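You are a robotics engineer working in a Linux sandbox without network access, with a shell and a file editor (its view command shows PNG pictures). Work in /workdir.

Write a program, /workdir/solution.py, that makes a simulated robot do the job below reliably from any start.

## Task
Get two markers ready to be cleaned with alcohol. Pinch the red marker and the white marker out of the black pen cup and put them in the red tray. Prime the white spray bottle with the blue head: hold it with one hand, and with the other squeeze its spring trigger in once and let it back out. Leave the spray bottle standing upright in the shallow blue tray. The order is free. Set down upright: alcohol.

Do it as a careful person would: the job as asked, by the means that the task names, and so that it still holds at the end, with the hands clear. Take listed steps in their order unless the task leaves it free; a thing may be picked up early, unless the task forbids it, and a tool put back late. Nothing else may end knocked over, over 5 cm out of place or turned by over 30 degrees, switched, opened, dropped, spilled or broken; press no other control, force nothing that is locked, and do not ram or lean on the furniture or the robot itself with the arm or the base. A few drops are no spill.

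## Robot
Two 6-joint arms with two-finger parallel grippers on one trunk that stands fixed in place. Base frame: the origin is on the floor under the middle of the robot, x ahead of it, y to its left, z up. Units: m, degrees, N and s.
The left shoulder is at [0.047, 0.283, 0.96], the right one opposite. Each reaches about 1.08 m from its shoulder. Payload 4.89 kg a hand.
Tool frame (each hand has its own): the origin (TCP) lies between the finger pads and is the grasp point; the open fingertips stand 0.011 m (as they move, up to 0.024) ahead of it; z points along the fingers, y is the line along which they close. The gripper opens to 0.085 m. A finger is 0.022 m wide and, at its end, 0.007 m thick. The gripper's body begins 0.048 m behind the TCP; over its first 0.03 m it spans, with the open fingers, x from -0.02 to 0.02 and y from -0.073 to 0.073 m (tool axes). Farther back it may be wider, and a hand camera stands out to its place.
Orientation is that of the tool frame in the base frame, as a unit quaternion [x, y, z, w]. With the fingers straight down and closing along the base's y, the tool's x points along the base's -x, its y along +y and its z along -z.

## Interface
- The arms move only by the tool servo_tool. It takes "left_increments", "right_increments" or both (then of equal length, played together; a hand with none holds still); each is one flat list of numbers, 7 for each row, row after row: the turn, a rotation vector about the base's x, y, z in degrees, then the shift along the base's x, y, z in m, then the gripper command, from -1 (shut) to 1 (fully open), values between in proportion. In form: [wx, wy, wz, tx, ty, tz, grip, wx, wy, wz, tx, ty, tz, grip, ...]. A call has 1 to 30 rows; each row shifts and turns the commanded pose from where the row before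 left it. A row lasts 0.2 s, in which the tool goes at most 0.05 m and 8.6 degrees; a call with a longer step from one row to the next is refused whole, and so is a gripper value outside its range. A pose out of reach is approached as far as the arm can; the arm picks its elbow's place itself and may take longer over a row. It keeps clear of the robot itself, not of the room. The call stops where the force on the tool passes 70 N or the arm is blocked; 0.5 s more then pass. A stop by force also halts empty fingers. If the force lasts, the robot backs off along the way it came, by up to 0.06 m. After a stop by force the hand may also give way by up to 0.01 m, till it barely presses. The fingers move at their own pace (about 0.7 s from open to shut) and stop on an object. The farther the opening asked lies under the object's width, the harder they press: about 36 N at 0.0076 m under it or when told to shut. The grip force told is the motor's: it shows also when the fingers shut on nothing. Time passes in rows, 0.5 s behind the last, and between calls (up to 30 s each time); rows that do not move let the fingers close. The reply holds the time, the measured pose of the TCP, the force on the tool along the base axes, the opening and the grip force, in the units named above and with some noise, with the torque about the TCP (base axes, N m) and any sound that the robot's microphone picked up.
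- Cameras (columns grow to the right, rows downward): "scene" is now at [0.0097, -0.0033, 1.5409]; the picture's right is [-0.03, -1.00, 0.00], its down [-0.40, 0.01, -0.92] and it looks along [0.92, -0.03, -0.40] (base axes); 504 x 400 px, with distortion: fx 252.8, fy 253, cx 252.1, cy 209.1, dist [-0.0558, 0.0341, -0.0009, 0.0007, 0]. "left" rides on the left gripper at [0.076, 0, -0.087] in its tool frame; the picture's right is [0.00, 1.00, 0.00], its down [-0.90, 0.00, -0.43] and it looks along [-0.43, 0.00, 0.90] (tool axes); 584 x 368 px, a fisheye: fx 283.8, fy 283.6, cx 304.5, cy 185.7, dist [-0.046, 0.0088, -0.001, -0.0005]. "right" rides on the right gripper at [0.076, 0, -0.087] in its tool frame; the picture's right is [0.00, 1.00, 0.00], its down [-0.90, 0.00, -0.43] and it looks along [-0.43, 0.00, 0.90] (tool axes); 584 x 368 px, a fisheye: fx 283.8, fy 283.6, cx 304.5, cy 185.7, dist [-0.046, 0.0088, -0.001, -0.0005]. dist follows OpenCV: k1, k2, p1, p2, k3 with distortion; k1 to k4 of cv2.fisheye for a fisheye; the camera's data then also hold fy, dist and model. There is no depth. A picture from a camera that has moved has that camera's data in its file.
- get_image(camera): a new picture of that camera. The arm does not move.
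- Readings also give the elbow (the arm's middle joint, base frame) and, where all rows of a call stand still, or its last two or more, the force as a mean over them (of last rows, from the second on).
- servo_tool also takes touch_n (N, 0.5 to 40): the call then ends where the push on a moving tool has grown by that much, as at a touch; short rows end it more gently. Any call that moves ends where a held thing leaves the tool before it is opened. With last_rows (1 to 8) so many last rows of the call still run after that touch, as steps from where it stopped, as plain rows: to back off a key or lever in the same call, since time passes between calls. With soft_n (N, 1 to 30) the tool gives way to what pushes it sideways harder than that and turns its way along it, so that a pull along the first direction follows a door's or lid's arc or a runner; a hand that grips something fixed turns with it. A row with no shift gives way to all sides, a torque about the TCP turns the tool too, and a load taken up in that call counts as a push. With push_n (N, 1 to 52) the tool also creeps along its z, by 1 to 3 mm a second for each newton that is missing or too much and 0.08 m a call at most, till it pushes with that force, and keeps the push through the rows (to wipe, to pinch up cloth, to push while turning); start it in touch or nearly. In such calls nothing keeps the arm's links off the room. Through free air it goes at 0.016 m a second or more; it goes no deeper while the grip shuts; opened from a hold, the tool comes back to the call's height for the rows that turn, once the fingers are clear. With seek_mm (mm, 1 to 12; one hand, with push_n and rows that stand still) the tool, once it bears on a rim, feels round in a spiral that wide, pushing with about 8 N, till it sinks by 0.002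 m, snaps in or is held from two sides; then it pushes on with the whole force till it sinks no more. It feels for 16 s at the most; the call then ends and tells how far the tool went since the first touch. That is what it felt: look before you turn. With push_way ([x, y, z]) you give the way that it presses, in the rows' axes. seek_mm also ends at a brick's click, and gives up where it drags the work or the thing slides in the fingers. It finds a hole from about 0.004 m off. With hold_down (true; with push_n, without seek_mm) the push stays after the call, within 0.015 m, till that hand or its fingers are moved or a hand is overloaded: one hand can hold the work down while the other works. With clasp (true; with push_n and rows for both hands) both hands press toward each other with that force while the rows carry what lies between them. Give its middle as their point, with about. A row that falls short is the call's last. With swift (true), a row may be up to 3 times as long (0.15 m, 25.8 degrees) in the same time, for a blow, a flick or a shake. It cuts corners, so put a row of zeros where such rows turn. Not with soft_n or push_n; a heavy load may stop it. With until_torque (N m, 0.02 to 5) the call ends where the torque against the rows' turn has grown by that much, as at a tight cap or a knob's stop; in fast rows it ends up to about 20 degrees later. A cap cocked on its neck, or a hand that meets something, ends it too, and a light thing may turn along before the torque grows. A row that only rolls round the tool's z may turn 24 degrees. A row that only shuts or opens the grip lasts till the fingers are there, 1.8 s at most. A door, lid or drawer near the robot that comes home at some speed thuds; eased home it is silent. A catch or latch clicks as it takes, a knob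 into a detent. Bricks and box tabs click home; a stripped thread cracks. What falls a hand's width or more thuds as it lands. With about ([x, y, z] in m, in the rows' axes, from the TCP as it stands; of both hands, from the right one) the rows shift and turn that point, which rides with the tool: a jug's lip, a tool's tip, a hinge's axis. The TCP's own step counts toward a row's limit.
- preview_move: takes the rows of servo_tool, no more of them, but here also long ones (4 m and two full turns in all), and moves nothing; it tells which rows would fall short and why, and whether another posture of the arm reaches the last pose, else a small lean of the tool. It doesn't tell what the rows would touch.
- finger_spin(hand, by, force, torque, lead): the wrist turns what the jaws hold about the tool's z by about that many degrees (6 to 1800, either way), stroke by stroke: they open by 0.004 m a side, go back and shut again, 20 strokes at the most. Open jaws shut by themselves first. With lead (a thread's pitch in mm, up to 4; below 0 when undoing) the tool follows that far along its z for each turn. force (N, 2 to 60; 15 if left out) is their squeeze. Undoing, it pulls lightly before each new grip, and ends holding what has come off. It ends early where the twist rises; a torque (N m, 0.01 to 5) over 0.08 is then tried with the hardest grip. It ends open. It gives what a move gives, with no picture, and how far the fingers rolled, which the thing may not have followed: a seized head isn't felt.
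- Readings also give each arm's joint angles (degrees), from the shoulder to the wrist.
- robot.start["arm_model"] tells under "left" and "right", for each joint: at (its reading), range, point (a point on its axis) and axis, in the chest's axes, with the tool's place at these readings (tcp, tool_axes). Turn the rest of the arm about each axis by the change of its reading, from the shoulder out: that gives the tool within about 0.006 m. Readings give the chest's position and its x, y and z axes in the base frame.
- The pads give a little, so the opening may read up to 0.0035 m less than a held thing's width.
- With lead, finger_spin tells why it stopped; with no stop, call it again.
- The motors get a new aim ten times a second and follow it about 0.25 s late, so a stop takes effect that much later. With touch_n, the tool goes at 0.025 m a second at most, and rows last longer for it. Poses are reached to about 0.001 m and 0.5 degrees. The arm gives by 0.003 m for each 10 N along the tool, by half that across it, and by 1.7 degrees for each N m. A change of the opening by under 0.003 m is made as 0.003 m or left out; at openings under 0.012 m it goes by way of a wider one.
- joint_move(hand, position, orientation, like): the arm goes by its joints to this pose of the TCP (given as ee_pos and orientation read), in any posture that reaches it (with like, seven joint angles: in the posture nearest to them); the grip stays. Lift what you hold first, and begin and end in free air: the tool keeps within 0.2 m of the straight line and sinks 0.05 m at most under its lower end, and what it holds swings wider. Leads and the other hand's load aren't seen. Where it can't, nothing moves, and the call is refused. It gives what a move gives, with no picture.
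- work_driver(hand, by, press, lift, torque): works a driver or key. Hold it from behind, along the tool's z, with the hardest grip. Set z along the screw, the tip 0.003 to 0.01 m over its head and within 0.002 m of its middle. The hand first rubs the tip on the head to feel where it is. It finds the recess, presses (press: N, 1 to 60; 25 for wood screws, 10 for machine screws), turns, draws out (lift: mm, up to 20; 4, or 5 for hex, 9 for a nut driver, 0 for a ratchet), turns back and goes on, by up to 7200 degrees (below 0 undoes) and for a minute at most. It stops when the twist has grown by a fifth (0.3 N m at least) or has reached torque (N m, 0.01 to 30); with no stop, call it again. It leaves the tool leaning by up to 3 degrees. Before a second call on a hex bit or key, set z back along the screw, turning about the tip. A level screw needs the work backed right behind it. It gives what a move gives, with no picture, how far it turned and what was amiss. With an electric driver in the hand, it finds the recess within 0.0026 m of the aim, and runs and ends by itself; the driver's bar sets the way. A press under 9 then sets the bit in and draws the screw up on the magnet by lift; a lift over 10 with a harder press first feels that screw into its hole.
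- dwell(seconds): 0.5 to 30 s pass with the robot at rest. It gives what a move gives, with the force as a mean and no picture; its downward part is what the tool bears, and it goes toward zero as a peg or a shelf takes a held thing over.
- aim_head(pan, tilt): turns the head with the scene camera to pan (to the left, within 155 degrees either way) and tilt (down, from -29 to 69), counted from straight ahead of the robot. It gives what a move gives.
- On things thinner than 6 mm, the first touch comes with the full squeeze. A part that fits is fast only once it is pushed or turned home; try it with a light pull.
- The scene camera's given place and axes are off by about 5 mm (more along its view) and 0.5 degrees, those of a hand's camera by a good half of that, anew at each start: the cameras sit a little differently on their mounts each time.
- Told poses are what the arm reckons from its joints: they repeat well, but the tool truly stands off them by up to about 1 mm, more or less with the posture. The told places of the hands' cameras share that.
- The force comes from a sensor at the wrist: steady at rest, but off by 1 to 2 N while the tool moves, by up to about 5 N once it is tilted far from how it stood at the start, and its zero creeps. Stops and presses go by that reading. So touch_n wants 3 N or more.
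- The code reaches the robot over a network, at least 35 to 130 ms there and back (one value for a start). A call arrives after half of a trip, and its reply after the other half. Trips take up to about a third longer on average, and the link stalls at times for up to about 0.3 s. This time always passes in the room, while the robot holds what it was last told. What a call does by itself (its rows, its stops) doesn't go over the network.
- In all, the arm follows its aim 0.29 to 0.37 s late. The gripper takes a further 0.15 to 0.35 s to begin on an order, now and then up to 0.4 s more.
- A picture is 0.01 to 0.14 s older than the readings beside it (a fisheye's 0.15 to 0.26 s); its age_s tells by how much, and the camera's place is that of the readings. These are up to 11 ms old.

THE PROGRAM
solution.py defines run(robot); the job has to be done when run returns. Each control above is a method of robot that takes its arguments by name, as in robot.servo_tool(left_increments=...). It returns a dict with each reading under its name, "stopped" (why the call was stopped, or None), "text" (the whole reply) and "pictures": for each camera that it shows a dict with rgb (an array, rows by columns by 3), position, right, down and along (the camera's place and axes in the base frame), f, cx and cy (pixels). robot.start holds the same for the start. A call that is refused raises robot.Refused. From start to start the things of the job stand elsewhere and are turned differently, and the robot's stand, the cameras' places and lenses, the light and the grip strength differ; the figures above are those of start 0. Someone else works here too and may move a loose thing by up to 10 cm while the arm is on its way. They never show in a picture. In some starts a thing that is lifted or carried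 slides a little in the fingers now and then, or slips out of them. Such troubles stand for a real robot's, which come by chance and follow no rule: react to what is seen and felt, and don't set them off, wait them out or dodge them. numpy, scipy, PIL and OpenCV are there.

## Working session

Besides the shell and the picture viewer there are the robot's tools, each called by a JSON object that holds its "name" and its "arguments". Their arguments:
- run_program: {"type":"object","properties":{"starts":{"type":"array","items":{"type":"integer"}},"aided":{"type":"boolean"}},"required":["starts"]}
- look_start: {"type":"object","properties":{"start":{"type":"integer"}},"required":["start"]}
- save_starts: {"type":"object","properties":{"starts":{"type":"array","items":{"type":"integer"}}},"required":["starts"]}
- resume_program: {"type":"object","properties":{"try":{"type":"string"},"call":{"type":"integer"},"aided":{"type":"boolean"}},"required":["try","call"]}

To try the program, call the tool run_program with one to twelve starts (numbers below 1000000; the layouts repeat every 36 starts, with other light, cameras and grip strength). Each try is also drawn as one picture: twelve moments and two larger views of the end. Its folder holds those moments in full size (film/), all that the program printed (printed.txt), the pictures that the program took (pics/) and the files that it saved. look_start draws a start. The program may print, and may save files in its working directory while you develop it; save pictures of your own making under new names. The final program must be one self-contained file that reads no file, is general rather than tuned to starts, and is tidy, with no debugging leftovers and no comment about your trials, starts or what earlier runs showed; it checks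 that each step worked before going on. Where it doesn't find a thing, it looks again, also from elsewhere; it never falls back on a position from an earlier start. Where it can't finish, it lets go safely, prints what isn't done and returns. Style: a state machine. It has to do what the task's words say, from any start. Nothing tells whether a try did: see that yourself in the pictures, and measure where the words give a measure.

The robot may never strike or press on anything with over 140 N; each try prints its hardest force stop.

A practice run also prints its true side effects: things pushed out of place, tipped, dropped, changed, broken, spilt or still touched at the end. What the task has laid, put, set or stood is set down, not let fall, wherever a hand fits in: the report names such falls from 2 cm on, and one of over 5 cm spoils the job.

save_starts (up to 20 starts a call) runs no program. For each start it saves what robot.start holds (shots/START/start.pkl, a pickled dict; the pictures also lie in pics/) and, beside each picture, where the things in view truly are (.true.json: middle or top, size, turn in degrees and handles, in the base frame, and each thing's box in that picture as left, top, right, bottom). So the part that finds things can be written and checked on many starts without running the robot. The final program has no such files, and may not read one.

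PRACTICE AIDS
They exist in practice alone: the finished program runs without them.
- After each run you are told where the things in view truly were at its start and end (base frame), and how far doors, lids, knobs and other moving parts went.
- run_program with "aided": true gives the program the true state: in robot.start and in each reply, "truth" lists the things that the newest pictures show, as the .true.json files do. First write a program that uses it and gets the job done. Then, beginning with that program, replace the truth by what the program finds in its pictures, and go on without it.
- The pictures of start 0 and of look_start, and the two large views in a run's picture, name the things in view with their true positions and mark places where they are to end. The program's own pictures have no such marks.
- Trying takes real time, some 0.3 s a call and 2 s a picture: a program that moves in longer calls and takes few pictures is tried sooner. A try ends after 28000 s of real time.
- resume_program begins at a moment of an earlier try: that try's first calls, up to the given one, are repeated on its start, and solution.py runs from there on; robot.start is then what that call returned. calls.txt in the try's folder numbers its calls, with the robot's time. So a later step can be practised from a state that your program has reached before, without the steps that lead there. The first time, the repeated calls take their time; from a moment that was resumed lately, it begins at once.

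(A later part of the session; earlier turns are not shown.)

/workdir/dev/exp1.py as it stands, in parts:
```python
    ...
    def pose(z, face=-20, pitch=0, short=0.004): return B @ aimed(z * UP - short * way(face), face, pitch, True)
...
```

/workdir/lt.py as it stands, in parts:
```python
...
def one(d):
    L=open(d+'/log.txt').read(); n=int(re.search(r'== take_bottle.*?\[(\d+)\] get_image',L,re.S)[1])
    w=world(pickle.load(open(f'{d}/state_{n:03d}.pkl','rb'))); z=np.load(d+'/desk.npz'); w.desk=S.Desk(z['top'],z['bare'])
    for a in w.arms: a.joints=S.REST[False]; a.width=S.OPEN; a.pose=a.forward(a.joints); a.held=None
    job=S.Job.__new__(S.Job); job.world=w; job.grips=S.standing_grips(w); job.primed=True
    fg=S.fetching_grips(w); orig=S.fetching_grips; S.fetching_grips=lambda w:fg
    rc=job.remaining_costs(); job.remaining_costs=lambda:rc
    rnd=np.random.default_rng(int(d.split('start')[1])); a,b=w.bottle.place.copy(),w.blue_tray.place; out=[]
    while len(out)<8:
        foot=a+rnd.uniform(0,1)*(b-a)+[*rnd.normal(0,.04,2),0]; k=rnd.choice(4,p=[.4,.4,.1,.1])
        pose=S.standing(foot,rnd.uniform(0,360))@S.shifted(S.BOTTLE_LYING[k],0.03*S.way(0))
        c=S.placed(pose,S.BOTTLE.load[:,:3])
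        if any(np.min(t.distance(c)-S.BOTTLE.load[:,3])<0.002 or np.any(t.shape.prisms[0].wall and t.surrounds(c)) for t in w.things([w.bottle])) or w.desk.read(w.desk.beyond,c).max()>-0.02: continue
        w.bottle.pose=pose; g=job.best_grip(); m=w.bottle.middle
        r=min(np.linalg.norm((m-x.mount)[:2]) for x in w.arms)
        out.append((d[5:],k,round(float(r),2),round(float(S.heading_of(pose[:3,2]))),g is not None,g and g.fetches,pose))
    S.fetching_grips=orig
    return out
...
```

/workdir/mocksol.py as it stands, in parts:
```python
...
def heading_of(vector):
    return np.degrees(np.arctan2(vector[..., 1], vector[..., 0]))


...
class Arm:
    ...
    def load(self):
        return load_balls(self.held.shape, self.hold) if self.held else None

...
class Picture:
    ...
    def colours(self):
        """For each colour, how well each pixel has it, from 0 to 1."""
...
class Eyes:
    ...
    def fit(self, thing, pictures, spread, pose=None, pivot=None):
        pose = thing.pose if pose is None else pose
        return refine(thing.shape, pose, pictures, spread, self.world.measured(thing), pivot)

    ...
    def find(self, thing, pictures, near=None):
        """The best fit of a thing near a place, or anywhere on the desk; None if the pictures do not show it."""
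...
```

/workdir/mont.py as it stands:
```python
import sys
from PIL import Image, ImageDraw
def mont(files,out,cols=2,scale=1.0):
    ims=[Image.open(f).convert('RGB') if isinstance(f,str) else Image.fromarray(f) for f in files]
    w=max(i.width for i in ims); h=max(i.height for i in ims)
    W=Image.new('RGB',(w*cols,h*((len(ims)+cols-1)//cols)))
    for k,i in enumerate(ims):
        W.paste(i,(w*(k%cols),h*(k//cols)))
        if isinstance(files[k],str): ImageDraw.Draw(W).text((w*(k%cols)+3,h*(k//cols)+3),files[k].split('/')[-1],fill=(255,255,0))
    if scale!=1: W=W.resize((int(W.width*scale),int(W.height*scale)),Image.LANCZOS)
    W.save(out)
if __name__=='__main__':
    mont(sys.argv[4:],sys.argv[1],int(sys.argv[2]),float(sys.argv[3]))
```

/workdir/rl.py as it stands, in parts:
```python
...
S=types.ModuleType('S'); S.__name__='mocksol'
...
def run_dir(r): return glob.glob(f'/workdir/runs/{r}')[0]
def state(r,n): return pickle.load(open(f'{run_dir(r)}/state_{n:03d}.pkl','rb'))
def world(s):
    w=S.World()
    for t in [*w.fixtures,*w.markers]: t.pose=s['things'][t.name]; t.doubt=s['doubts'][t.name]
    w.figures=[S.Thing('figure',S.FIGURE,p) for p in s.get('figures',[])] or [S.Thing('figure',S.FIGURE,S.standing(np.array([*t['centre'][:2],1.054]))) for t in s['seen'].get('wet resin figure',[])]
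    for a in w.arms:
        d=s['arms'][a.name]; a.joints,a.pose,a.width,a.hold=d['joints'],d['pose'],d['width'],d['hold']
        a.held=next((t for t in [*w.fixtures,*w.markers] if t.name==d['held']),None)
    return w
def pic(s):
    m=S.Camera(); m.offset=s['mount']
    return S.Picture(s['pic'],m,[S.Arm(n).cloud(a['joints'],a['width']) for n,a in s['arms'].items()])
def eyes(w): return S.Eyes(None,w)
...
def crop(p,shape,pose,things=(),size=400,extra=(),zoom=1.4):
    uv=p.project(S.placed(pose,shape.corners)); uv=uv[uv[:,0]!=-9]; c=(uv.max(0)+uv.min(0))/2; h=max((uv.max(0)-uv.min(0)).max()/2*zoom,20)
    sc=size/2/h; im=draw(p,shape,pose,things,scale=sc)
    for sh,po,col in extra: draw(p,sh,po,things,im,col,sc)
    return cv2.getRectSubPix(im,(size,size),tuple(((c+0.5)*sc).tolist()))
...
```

View /workdir/m.png

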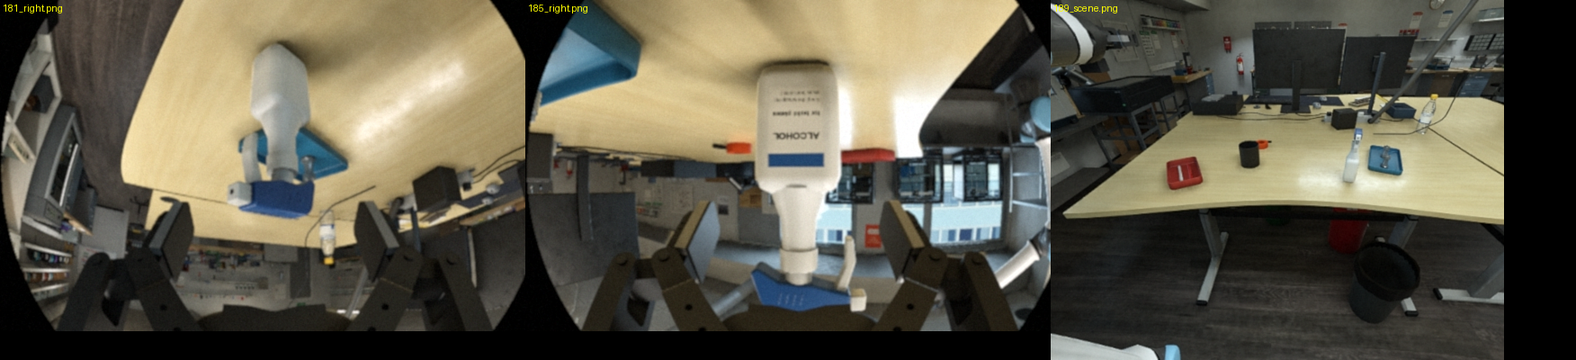

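```bash
cd /workdir; sed -n 312,335p runs/042_start1006/log.txt | cut -c1-150; cat rl.py; sed -n 1,213p src/f_sight.py
```

```text
  * moved? red tray False 0.63/1.00 d8
  * moved? pen cup False 0.87/1.00 d11
  * moved? blue tray False 0.58/1.00 d28
   cpu 7.5
== choose
   cpu 0.0
== measure
  [156] servo_tool t=470.4 [('r', 27)] L[0.5469, 0.4119, 1.5295] 0.0852/0.1 R[1.0574, -0.3858, 1.2504] 0.0852/0.1 
        socket bl [1.378, -0.363, 1.105] y15.0 t0 
  [157] get_image right
  [158] servo_tool t=476.9 [('r', 29)] L[0.547, 0.4118, 1.5295] 0.0852/0.1 R[1.0627, -0.4684, 1.2144] 0.0852/0.0 
        lid [1.31, -0.81, 1.26] y0.0 t0  | water bot [1.31, -0.81, 1.156] y0.0 t0  | spare mon [1.492, -0.48, 1.092] y90.0 t0 
  [159] get_image right
  [160] servo_tool t=479.1 [('r', 7)] L[0.5468, 0.412, 1.5295] 0.0852/0.1 R[1.0476, -0.4101, 1.2605] 0.0852/0.0 
  [161] servo_tool t=485.2 [('r', 27)] L[0.5468, 0.4119, 1.5295] 0.0852/0.0 R[1.0713, -0.3386, 1.231] 0.0852/0.0 
        computer  [1.492, -0.265, 1.092] y90.0 t0 
  [162] servo_tool t=491.0 [('r', 26)] L[0.5469, 0.4119, 1.5294] 0.0852/0.0 R[1.0149, -0.2767, 1.2535] 0.0852/0.1 
        alcohol s [0.714, -0.092, 1.075] y10.0 t90 
  [163] get_image right
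  * measure spray bottle [1.105, -0.361, 1.083] z[0.95, -0.3, 0.04] y163 - ERR [365, -165, 8] off 587
SETBACK the spray bottle is not where it should be
   LAST taken
   cpu 7.1
== recover
"""replay lab for the dev build's state files"""
import glob, pickle, re, types, numpy as np, cv2
from mont import mont
S=types.ModuleType('S'); S.__name__='mocksol'
exec(compile(''.join(open(f'/workdir/{f}.py').read() for f in ['src/a_head','src/b_arm','src/c_world','src/d_plan','src/e_drive','src/f_sight','dev/logged']),'S','exec'),S.__dict__)
np.set_printoptions(precision=3,suppress=True,linewidth=200)
def run_dir(r): return glob.glob(f'/workdir/runs/{r}')[0]
def state(r,n): return pickle.load(open(f'{run_dir(r)}/state_{n:03d}.pkl','rb'))
def world(s):
    w=S.World()
    for t in [*w.fixtures,*w.markers]: t.pose=s['things'][t.name]; t.doubt=s['doubts'][t.name]
    w.figures=[S.Thing('figure',S.FIGURE,p) for p in s.get('figures',[])] or [S.Thing('figure',S.FIGURE,S.standing(np.array([*t['centre'][:2],1.054]))) for t in s['seen'].get('wet resin figure',[])]
    for a in w.arms:
        d=s['arms'][a.name]; a.joints,a.pose,a.width,a.hold=d['joints'],d['pose'],d['width'],d['hold']
        a.held=next((t for t in [*w.fixtures,*w.markers] if t.name==d['held']),None)
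    return w
def pic(s):
    m=S.Camera(); m.offset=s['mount']
    return S.Picture(s['pic'],m,[S.Arm(n).cloud(a['joints'],a['width']) for n,a in s['arms'].items()])
def eyes(w): return S.Eyes(None,w)
def draw(p,shape,pose,things=(),im=None,col=(0,255,0),scale=1):
    im=cv2.resize(np.clip(p.rgb,0,255).astype(np.uint8),None,fx=scale,fy=scale,interpolation=cv2.INTER_CUBIC) if im is None else im
    for part in shape.parts:
        o=S.Outline(p,part,pose,things)
        if len(o.probes):
            for u in p.project(S.placed(pose,o.probes[:,2:4].mean(1))): cv2.circle(im,tuple(np.rint((u+0.5)*scale-0.5).astype(int).tolist()),1,col,-1)
    return im
def crop(p,shape,pose,things=(),size=400,extra=(),zoom=1.4):
    uv=p.project(S.placed(pose,shape.corners)); uv=uv[uv[:,0]!=-9]; c=(uv.max(0)+uv.min(0))/2; h=max((uv.max(0)-uv.min(0)).max()/2*zoom,20)
    sc=size/2/h; im=draw(p,shape,pose,things,scale=sc)
    for sh,po,col in extra: draw(p,sh,po,things,im,col,sc)
    return cv2.getRectSubPix(im,(size,size),tuple(((c+0.5)*sc).tolist()))
def raw(s): return np.asarray(s['pic']['rgb'],np.uint8)
# ---------------------------------------------------------------- pictures

WOOD = np.array([215.0, 200.0, 150.0], np.float32)
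WORK_AREA = np.array([point for point in Desk.POINTS[::3, ::3].reshape(-1, 3) if 0.55 < np.hypot(*point[:2]) < 1.1])


def ramp(values, zero, one):
    return np.clip((values - zero) / (one - zero), 0, 1)


class Camera:
    """What is learnt of a camera: how it truly sits on its mount, and which colour it gives the desk's wood."""

    def __init__(self):
        self.offset, self.offset_score = np.eye(4), 0.0
        self.samples = WOOD[None]

    def balance(self, rgb, samples):
        """Takes out the colour cast. Samples are seen where the desk may be; of them, the bright ones are wood."""
        self.samples = np.vstack([self.samples, samples])
        light = self.samples.sum(axis=1)
        rgb = rgb * WOOD / np.median(self.samples[light > 0.6 * np.percentile(light, 90)], axis=0)
        red, green, blue = np.moveaxis(rgb, -1, 0)
        wood = (red > 110) & (np.abs(green - 0.92 * red) < 0.11 * red) & (np.abs(blue - 0.67 * red) < 0.15 * red)
        return rgb * WOOD / np.median(rgb[wood], axis=0) if wood.sum() > 500 else rgb


class Picture:
    """A picture with its colours balanced on the desk's wood, and the balls of the arms as they stood."""

    def __init__(self, data, camera, arms):
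        self.told, self.camera = frame(*(np.array(data[key]) for key in ("position", "right", "along"))), camera
        self.focal, self.centre = np.array([data["f"], data["fy"]]), np.array([data["cx"], data["cy"]])
        self.distortion, self.fisheye = data["dist"], data["model"] == "fisheye"
        centres, radii = np.vstack([arm.centres for arm in arms]), np.concatenate([arm.radii for arm in arms])
        outside = np.linalg.norm(centres - self.position, axis=1) > radii + 0.025
        self.centres, self.radii = centres[outside], radii[outside] + 0.003
        self.rgb = cv2.GaussianBlur(np.asarray(data["rgb"], np.float32), (0, 0), 0.6)
        samples = self.sample(self.rgb, self.project(WORK_AREA[None]))[0]
        self.rgb = camera.balance(self.rgb, samples[self.shows(WORK_AREA)])

    @property
    def view(self):
        """The camera's true pose, as far as it is known by now."""
        return self.told @ self.camera.offset

    @property
    def position(self):
        return self.view[:3, 3]

    @cached_property
    def colours(self):
        """For each colour, how well each pixel has it, from 0 to 1."""
        total = self.rgb.sum(axis=-1) + 10
        r, g, b = np.moveaxis(self.rgb, -1, 0) / total
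        light, redness, coolness = total / WOOD.sum(), r - g - 2.5 * np.maximum(g - b, 0), b - r
        hue = (g - r) / np.maximum(coolness, 0.01)
        red = ramp(redness, 0.03, 0.15) * ramp(light, 0.06, 0.12)
        glow = redness * total
        red_around = cv2.blur(red * glow, (141, 141)) / np.maximum(cv2.blur(red, (141, 141)), 0.5)
        return {"red": red,
                "scarlet": ramp(glow - np.maximum(red_around, 20), 0, 55),
                "teal": ramp(coolness, 0.10, 0.22) * ramp(hue, 0.42, 0.54),
                "blue": ramp(coolness, 0.06, 0.22) * ramp(hue, 0.68, 0.56),
                "white": ramp(coolness, -0.095, -0.035) * ramp(coolness, 0.2, 0.12) * ramp(light, 0.35, 0.7),
                "grey": ramp(coolness, -0.08, -0.03) * ramp(coolness, 0.26, 0.14),
                "black": ramp(light, 0.55, 0.3) * ramp(redness * light, 0.05, 0.02) * ramp(coolness, 0.25, 0.15),
                "wood": ramp(light, 0.45, 0.6) * (r - g < 0.06) * (b > 0.2) * ((coolness < -0.06) | (light > 1.1))}

    def project(self, points):
        x, y, z = np.moveaxis(((points - self.position) @ self.view[:3, :3]).astype(np.float32), -1, 0)
        k = self.distortion
        if self.fisheye:
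            radius = np.hypot(x, y) + 1e-9
            angle = np.arctan2(radius, z)
            square = angle * angle
            scale = angle * (1 + square * (k[0] + square * (k[1] + square * (k[2] + square * k[3])))) / radius
            u, v, seen = x * scale, y * scale, angle < 1.04
        else:
            a, b = x / np.maximum(z, 0.01), y / np.maximum(z, 0.01)
            square = a * a + b * b
            scale = 1 + square * (k[0] + square * (k[1] + square * k[4]))
            u = a * scale + 2 * k[2] * a * b + k[3] * (square + 2 * a * a)
            v, seen = b * scale + k[2] * (square + 2 * b * b) + 2 * k[3] * a * b, square < 2.5
        return np.where(seen[..., None], np.stack([u, v], axis=-1) * self.focal + self.centre, -9).astype(np.float32)

    @staticmethod
    def sample(layer, pixels):
        """The layer's values at a table of pixels."""
        return cv2.remap(layer.astype(np.float32, copy=False), pixels, None, cv2.INTER_LINEAR)

    def shows(self, points, things=()):
        """Which points lie in the picture, hidden by neither the arms nor these things."""
        pixels = self.project(points)
        shown = np.all((pixels > 6) & (pixels < np.subtract(self.rgb.shape[1::-1], 7)), axis=-1)
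        rays, centres = points - self.position, self.centres - self.position
        along = np.clip(unit(rays) @ centres.T, 0, np.linalg.norm(rays, axis=1, keepdims=True))
        shown &= np.all(dot(centres, centres) + along * (along - 2 * unit(rays) @ centres.T) > self.radii ** 2, axis=1)
        if things:
            way_out = points[:, None] - np.arange(0.005, 0.25, 0.005)[:, None] * unit(rays)[:, None]
            ahead = dot(way_out - self.position, rays[:, None]) > 0
            for thing in things:
                low, high = thing.bounds()
                near = ahead & np.all((way_out > low - 0.002) & (way_out < high + 0.002), axis=-1)
                near[near] = thing.distance(way_out[near]) < 0.0015
                shown &= ~near.any(axis=1)
        return shown


# ---------------------------------------------------------------- fitting outlines

PROBE_PIXELS = np.array([-6.0, -2.5, -0.9, 0.9, 2.5, 6.0])
Fit = namedtuple("Fit", "score shown pose")


class Outline:
    """Probes just inside and outside the outline that a part has in a picture, fixed to the thing."""

    def __init__(self, picture, part, pose, things=None):
        self.picture, self.layer = picture, picture.colours[part.colour]
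        rays = placed(pose, part.corners) - picture.position
        sight = unit(rays.mean(axis=0))
        view = frame(sight, unit(np.cross(sight, picture.view[:3, 1])), sight)[:3, :3]
        flat = rays @ view[:, :2] / np.maximum(rays @ view[:, 2:], 0.01)
        hull = cv2.convexHull(flat.astype(np.float32), returnPoints=False).ravel()
        hull = np.append(hull, hull[0])
        marks = np.append(0, np.cumsum(np.linalg.norm(np.diff(flat[hull], axis=0), axis=1)))
        at = np.interp((np.arange(part.probes) + 0.5) / part.probes * marks[-1], marks, np.arange(len(hull)))
        start, edge = rays[hull[at.astype(int)]], np.diff(rays[hull], axis=0)[at.astype(int)]
        points = start + (at % 1)[:, None] * edge
        pixel = np.linalg.norm(points, axis=1, keepdims=True) / picture.focal[0]
        outward = unit(np.cross(edge, points))
        probes = points[:, None] + np.clip(pixel * PROBE_PIXELS, -0.006, 0.006)[..., None] * outward[:, None]
        if things is not None:
            probes = probes[picture.shows(points + picture.position, things)]
        self.probes = placed(np.linalg.inv(pose), probes + picture.position)

    def contrast(self, poses):
        """For each pose, the sum over the probes of how much more the inside has the colour than the outside."""
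        pixels = self.picture.project(placed(poses, self.probes[::2, [0, -1]].reshape(-1, 3)))
        values = self.picture.sample(self.layer, pixels)
        return 2 * np.sum(values[:, ::2] - values[:, 1::2], axis=1)

    def match(self, poses):
        """Like contrast, and sharper: it also asks for an edge right on the outline."""
        pixels = self.picture.project(placed(poses, self.probes.reshape(-1, 3)))
        deep, inner, _, _, outer, far = self.picture.sample(self.layer, pixels).reshape(len(poses), -1, 6).T
        rgb = self.picture.sample(self.picture.rgb, pixels).reshape(len(poses), -1, 6, 3)
        edge = np.linalg.norm(rgb[:, :, 2] - rgb[:, :, 3], axis=-1).T
        return np.sum(0.25 * (deep - far) + 0.25 * (inner - outer) + 0.6 * inner * edge / (edge + 40), axis=0)


def refine(shape, pose, pictures, spread, things=(), pivot=None, rounds=12):
    """The pose near this one in which the shape fits the pictures best.

    Spread tells how far it may shift along and turn about the axes of the pivot, which is level unless given.
    """
    pivot = standing(placed(pose, shape.corners).mean(axis=0)) if pivot is None else pivot
    rest, spread = np.linalg.inv(pivot) @ pose, np.asarray(spread, float)
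    random, mean, covariance = np.random.default_rng(0), np.zeros(6), np.eye(6)
    probes = len(pictures) * sum(part.probes for part in shape.parts)
    for remaining in range(rounds, -1, -1):
        pose = pivot @ twist(mean * spread) @ rest
        screens = things if things is None else [*things, *(Thing("", screen, pose) for screen in shape.screens)]
        outlines = [Outline(picture, part, pose, screens) for picture in pictures for part in shape.parts]
        outlines = [outline for outline in outlines if len(outline.probes)]
        shown = sum(len(outline.probes) for outline in outlines)
        if not remaining or not shown:
            score = sum(outline.match(pose[None])[0] for outline in outlines) / max(shown, 0.25 * probes)
            return Fit(score, shown / probes, pose)
        steps = random.multivariate_normal(mean, covariance, 30 * np.count_nonzero(spread), method="eigh")
        poses = pivot @ twist(steps * spread) @ rest
        scores = sum(outline.match(poses) for outline in outlines) / shown
        best = steps[np.argsort(0.002 * dot(steps, steps) - scores)[:len(steps) // 7]]
        covariance = 0.2 * covariance + 0.8 * (best - mean).T @ (best - mean) / len(best)
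        mean = best.mean(axis=0)


def search(shape, pictures, rests, places, count=4):
    """The few best poses, well apart, of those that the rests take when they are shifted to the places."""
    part, found = shape.parts[0], []
    hints = [cv2.dilate(picture.colours[part.colour], np.ones((7, 7))) for picture in pictures]
    tiles = np.unique(np.rint(places / 0.12), axis=0, return_inverse=True)[1].ravel()
    for rest in rests:
        corners = placed(rest, part.corners)
        middles = places + np.average(corners, axis=0, weights=ramp(corners[:, 2], *corners[:, 2].max() - [0.2, 0]))
        likely = sum(picture.sample(hint, picture.project(middles[None]))[0] > 0.3
                     for picture, hint in zip(pictures, hints))
        for tile in np.unique(tiles[likely > 0]):
            poses = shifted(rest, places[(tiles == tile) & (likely > 0)])
            middle = shifted(rest, (poses[:, :3, 3] - rest[:3, 3]).mean(axis=0))
            scores = sum(Outline(picture, part, middle).contrast(poses) for picture in pictures for part in shape.parts)
            found.append((scores.max(), poses[scores.argmax()]))
    best = []
    for _, pose in sorted(found, key=lambda pair: -pair[0]):
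        if all(shape.offset(pose, other) > 0.02 for other in best):
            best.append(pose)
            if len(best) == count:
                break
    return best


# ---------------------------------------------------------------- finding and measuring

BETTER, GONE, FOUND, PLAIN, SURE, CALIBRATED = 0.05, 0.16, 0.25, 0.4, 0.45, 0.6
REACH, NEAR = 1.3, 0.13
PADS = Shape([rod(OPEN, 0, 0.01)], [Part("black", np.column_stack(combinations(
    [-0.0105, 0.0105], [0.043 * side, 0.0445 * side], [-0.0285, 0.009])), 48) for side in (-1, 1)])
# How far a fit may shift and turn a thing, along and about x, y and z.
FLAT, ROUND = np.array([0.008, 0.008, 0, 0, 0, 8]), np.array([0.006, 0.006, 0, 0, 0, 0])
FREE, ON_MOUNT = np.array([0.004, 0.004, 0.003, 4, 4, 4]), np.array([0.003, 0.003, 0.005, 0, 0, 0.3])
SLIDING, SWINGING = np.array([0.001, 0.001, 0.006, 0.5, 1, 0]), np.array([0.003, 0.001, 0.006, 0.5, 4, 0])
SPINNING = np.array([0, 0, 0, 0.5, 0, 3])
```

```bash
cd /workdir; cat > t.py <<'E'
from rl import *
r='042_start1006'
ims=[]
s=state(r,151); w=world(s); p=pic(s); e=eyes(w); b=w.bottle; true=b.pose.copy()
here=e.fit(b,[p],S.FLAT*1e-3); q=e.fit(b,[p],S.FLAT/4); f=e.fit(b,[p],S.FLAT); print('here',here.score,'quarter',q.score,'fit',f.score,f.pose[:3,3]-b.place,S.heading_of(f.pose[:3,0]),S.heading_of(b.pose[:3,0]))
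ims.append(crop(p,S.BOTTLE,b.pose,extra=[(S.BOTTLE,f.pose,(255,0,0))]))
ims.append(cv2.resize(np.dstack([p.colours['white']*255,p.colours['white']*255,p.colours['blue']*255]).astype(np.uint8)[:,108:476],(400,400)))
s=state(r,155); w=world(s); p=pic(s); e=eyes(w); b=w.bottle
d=np.load(run_dir(r)+'/desk.npz'); print(list(d))
b.pose=true
f=e.fit(b,[p],S.FLAT); print('head at true',f.score,f.shown,f.pose[:3,3]-b.place)
g=e.find(b,[p],b.place); print('near',g and (g.score,g.pose[:3,3],g.pose[:3,2]))
ims.append(crop(p,S.BOTTLE,true,zoom=2,extra=[(S.BOTTLE,f.pose,(255,0,0))]))
cv2.imwrite('m.png',np.hstack(ims)[...,::-1])
E
python3 t.py
```

```text
here 0.19973129 quarter 0.22569534 fit 0.30458713 [-0.012 -0.023  0.   ] 163.96176149523194 160.68831759812056
['top', 'bare']
head at true 0.3080267 0.8653846153846154 [ 0.018 -0.003  0.   ]
near (np.float32(0.3133149), array([ 0.77 , -0.248,  1.05 ]), array([0., 0., 1.]))
```

View /workdir/m.png

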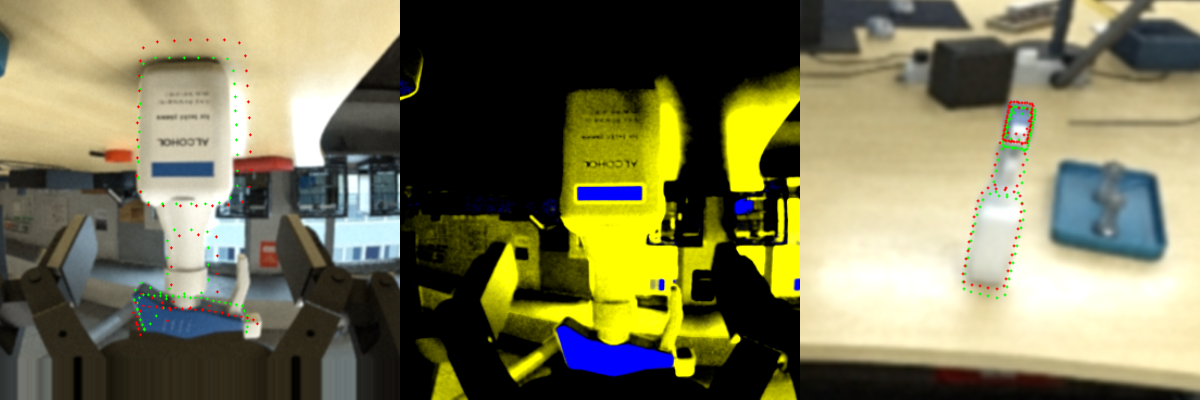

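```bash
cd /workdir; for t in "spray bottle" "pen cup" "red tray" "blue tray"; do echo -n "$t: "; for f in runs/0[1-4]*/log.txt; do grep -m1 "locate $t" $f | grep -o " [01]\.[0-9][0-9]/" | tr -d ' /'; done | sort -n | awk '{a[NR]=$1} END{print NR, a[1],a[2],a[3],a[4],a[5],a[6],a[7],a[8],"... median",a[int(NR/2)]}'; done; echo; grep -h "moved? spray bottle True" runs/0[1-4]*/log.txt | cut -c1-60 | sort | uniq -c | sort -k7 | head -50; cat dev/watch.py | head -50
```

```text
spray bottle: 93 0.36 0.40 0.42 0.42 0.43 0.48 0.49 0.49 ... median 0.59
pen cup: 91 0.58 0.62 0.62 0.62 0.64 0.66 0.67 0.67 ... median 0.79
red tray: 91 0.43 0.44 0.45 0.48 0.49 0.51 0.51 0.51 ... median 0.67
blue tray: 91 0.29 0.31 0.35 0.36 0.37 0.37 0.38 0.39 ... median 0.51

      1   * moved? spray bottle True 0.00/0.62 d10
      1   * moved? spray bottle True 0.00/1.00 d2
      1   * moved? spray bottle True 0.03/0.61 d24
      1   * moved? spray bottle True 0.06/0.91 d5
      1   * moved? spray bottle True 0.07/1.00 d13
      1   * moved? spray bottle True 0.31/0.73 d26
      1   * moved? spray bottle True 0.37/0.61 d21
      1   * moved? spray bottle True 0.44/0.61 d43
      1   * moved? spray bottle True 0.53/0.17 d59
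      1   * moved? spray bottle True 0.67/0.89 d41
# ---- development only: what the eyes measure, against the truth where it is told
def true_of(seen, thing, w):
    if not seen: return None
    try:
        def foot(t, z=DESK): return standing(np.array([*t["centre"][:2], z]), t["yaw"])
        if thing.shape is BOTTLE: return true_bottle(seen)
        if thing is w.red_tray: return foot(seen["red tray"][0])
        if thing is w.blue_tray: return foot(seen["drip tray"][0])
        if thing is w.cup: return standing(foot(seen["pen cup"][0])[:3, 3])
        t = min(seen["marker pen" if "marker" in thing.name else "wet resin figure"], key=lambda t: np.linalg.norm(t["centre"] - thing.place))
        if "marker" in thing.name: return shifted(thing.pose, np.array(t["centre"]) - thing.place)
        return foot(t, DESK + TRAY_FLOOR)
    except Exception as e: return None
_Eyes = Eyes
class Eyes(_Eyes):
    def tell(s, what, thing, fit=None):
        if thing.pose is None: return log("  *", what, thing.name, "none")
        t = true_of(s.robot.seen, thing, s.world); e = ""
        if t is not None: e = f"ERR {np.rint(1000 * (thing.place - t[:3, 3])).astype(int).tolist()} off {1000 * thing.shape.offset(thing.pose, t):.0f}"
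        log("  *", what, thing.name, thing.place.round(3).tolist(), f"z{thing.pose[:3, 2].round(2).tolist()} y{heading_of(thing.pose[:3, 0]):.0f}", f"{fit.score:.2f}/{fit.shown:.2f}" if fit else "-", e)
    def shoot(s, camera):
        picture = super().shoot(camera); w = s.world
        pickle.dump(dict(n=s.robot.n, camera=camera, truth=s.robot.truth, pic=s.robot.reply["pictures"][camera], seen=s.robot.seen, mount=picture.camera.offset, figures=[f.pose for f in w.figures],
                         arms={a.name: dict(joints=a.joints, pose=a.pose, width=a.width, held=a.held and a.held.name, hold=a.hold) for a in w.arms},
                         things={t.name: t.pose for t in [*w.fixtures, *w.markers]}, doubts={t.name: t.doubt for t in [*w.fixtures, *w.markers]}), open(f"state_{s.robot.n:03d}.pkl", "wb"))
        return picture
    def map_desk(s, pictures):
        super().map_desk(pictures); d = s.world.desk
        np.savez_compressed("desk.npz", top=d.beyond < 0, bare=d.room > 0)
    def fit(s, *a, **k):
        s.last = super().fit(*a, **k); s.all = getattr(s, "all", []) + [s.last]; return s.last
    def find(s, *a, **k):
        s.found = super().find(*a, **k); return s.found
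    def locate(s, thing, pictures): super().locate(thing, pictures); s.tell("locate", thing, s.found)
    def measure(s, thing, pictures):
        super().measure(thing, pictures); s.tell("measure", thing, s.found)
        if thing is s.world.blue_tray:
            for f in s.world.figures: s.tell("measure", f, s.fit(f, pictures, ROUND))
    def has_moved(s, thing, pictures, tolerance):
        r = super().has_moved(thing, pictures, tolerance)
        if r or tolerance < 0.03: log("  * moved?", thing.name, r, f"{s.last.score:.2f}/{s.last.shown:.2f} d{1000 * apart(s.last.pose, thing.pose)[0]:.0f}")
        return r
    def find_slid(s, arm, own, sides):
        s.all = []; r = super().find_slid(arm, own, sides); pictures = [*sides, own]; k = lambda f: f.score * f.shown ** 0.5; th = copy.copy(arm.held)
        if r is not None: th.pose = r
        s.tell(f"hold slide {1000 * th.shape.offset(th.pose, arm.held.pose):.0f} here {s.all[0].score:.2f} slid {max(s.all[1:6], key=k).score:.2f} swung {max(s.all[6:], key=k).score:.2f} dist {[round(float(np.linalg.norm(p.position - th.middle)), 2) for p in pictures]}", th)
        return r
```

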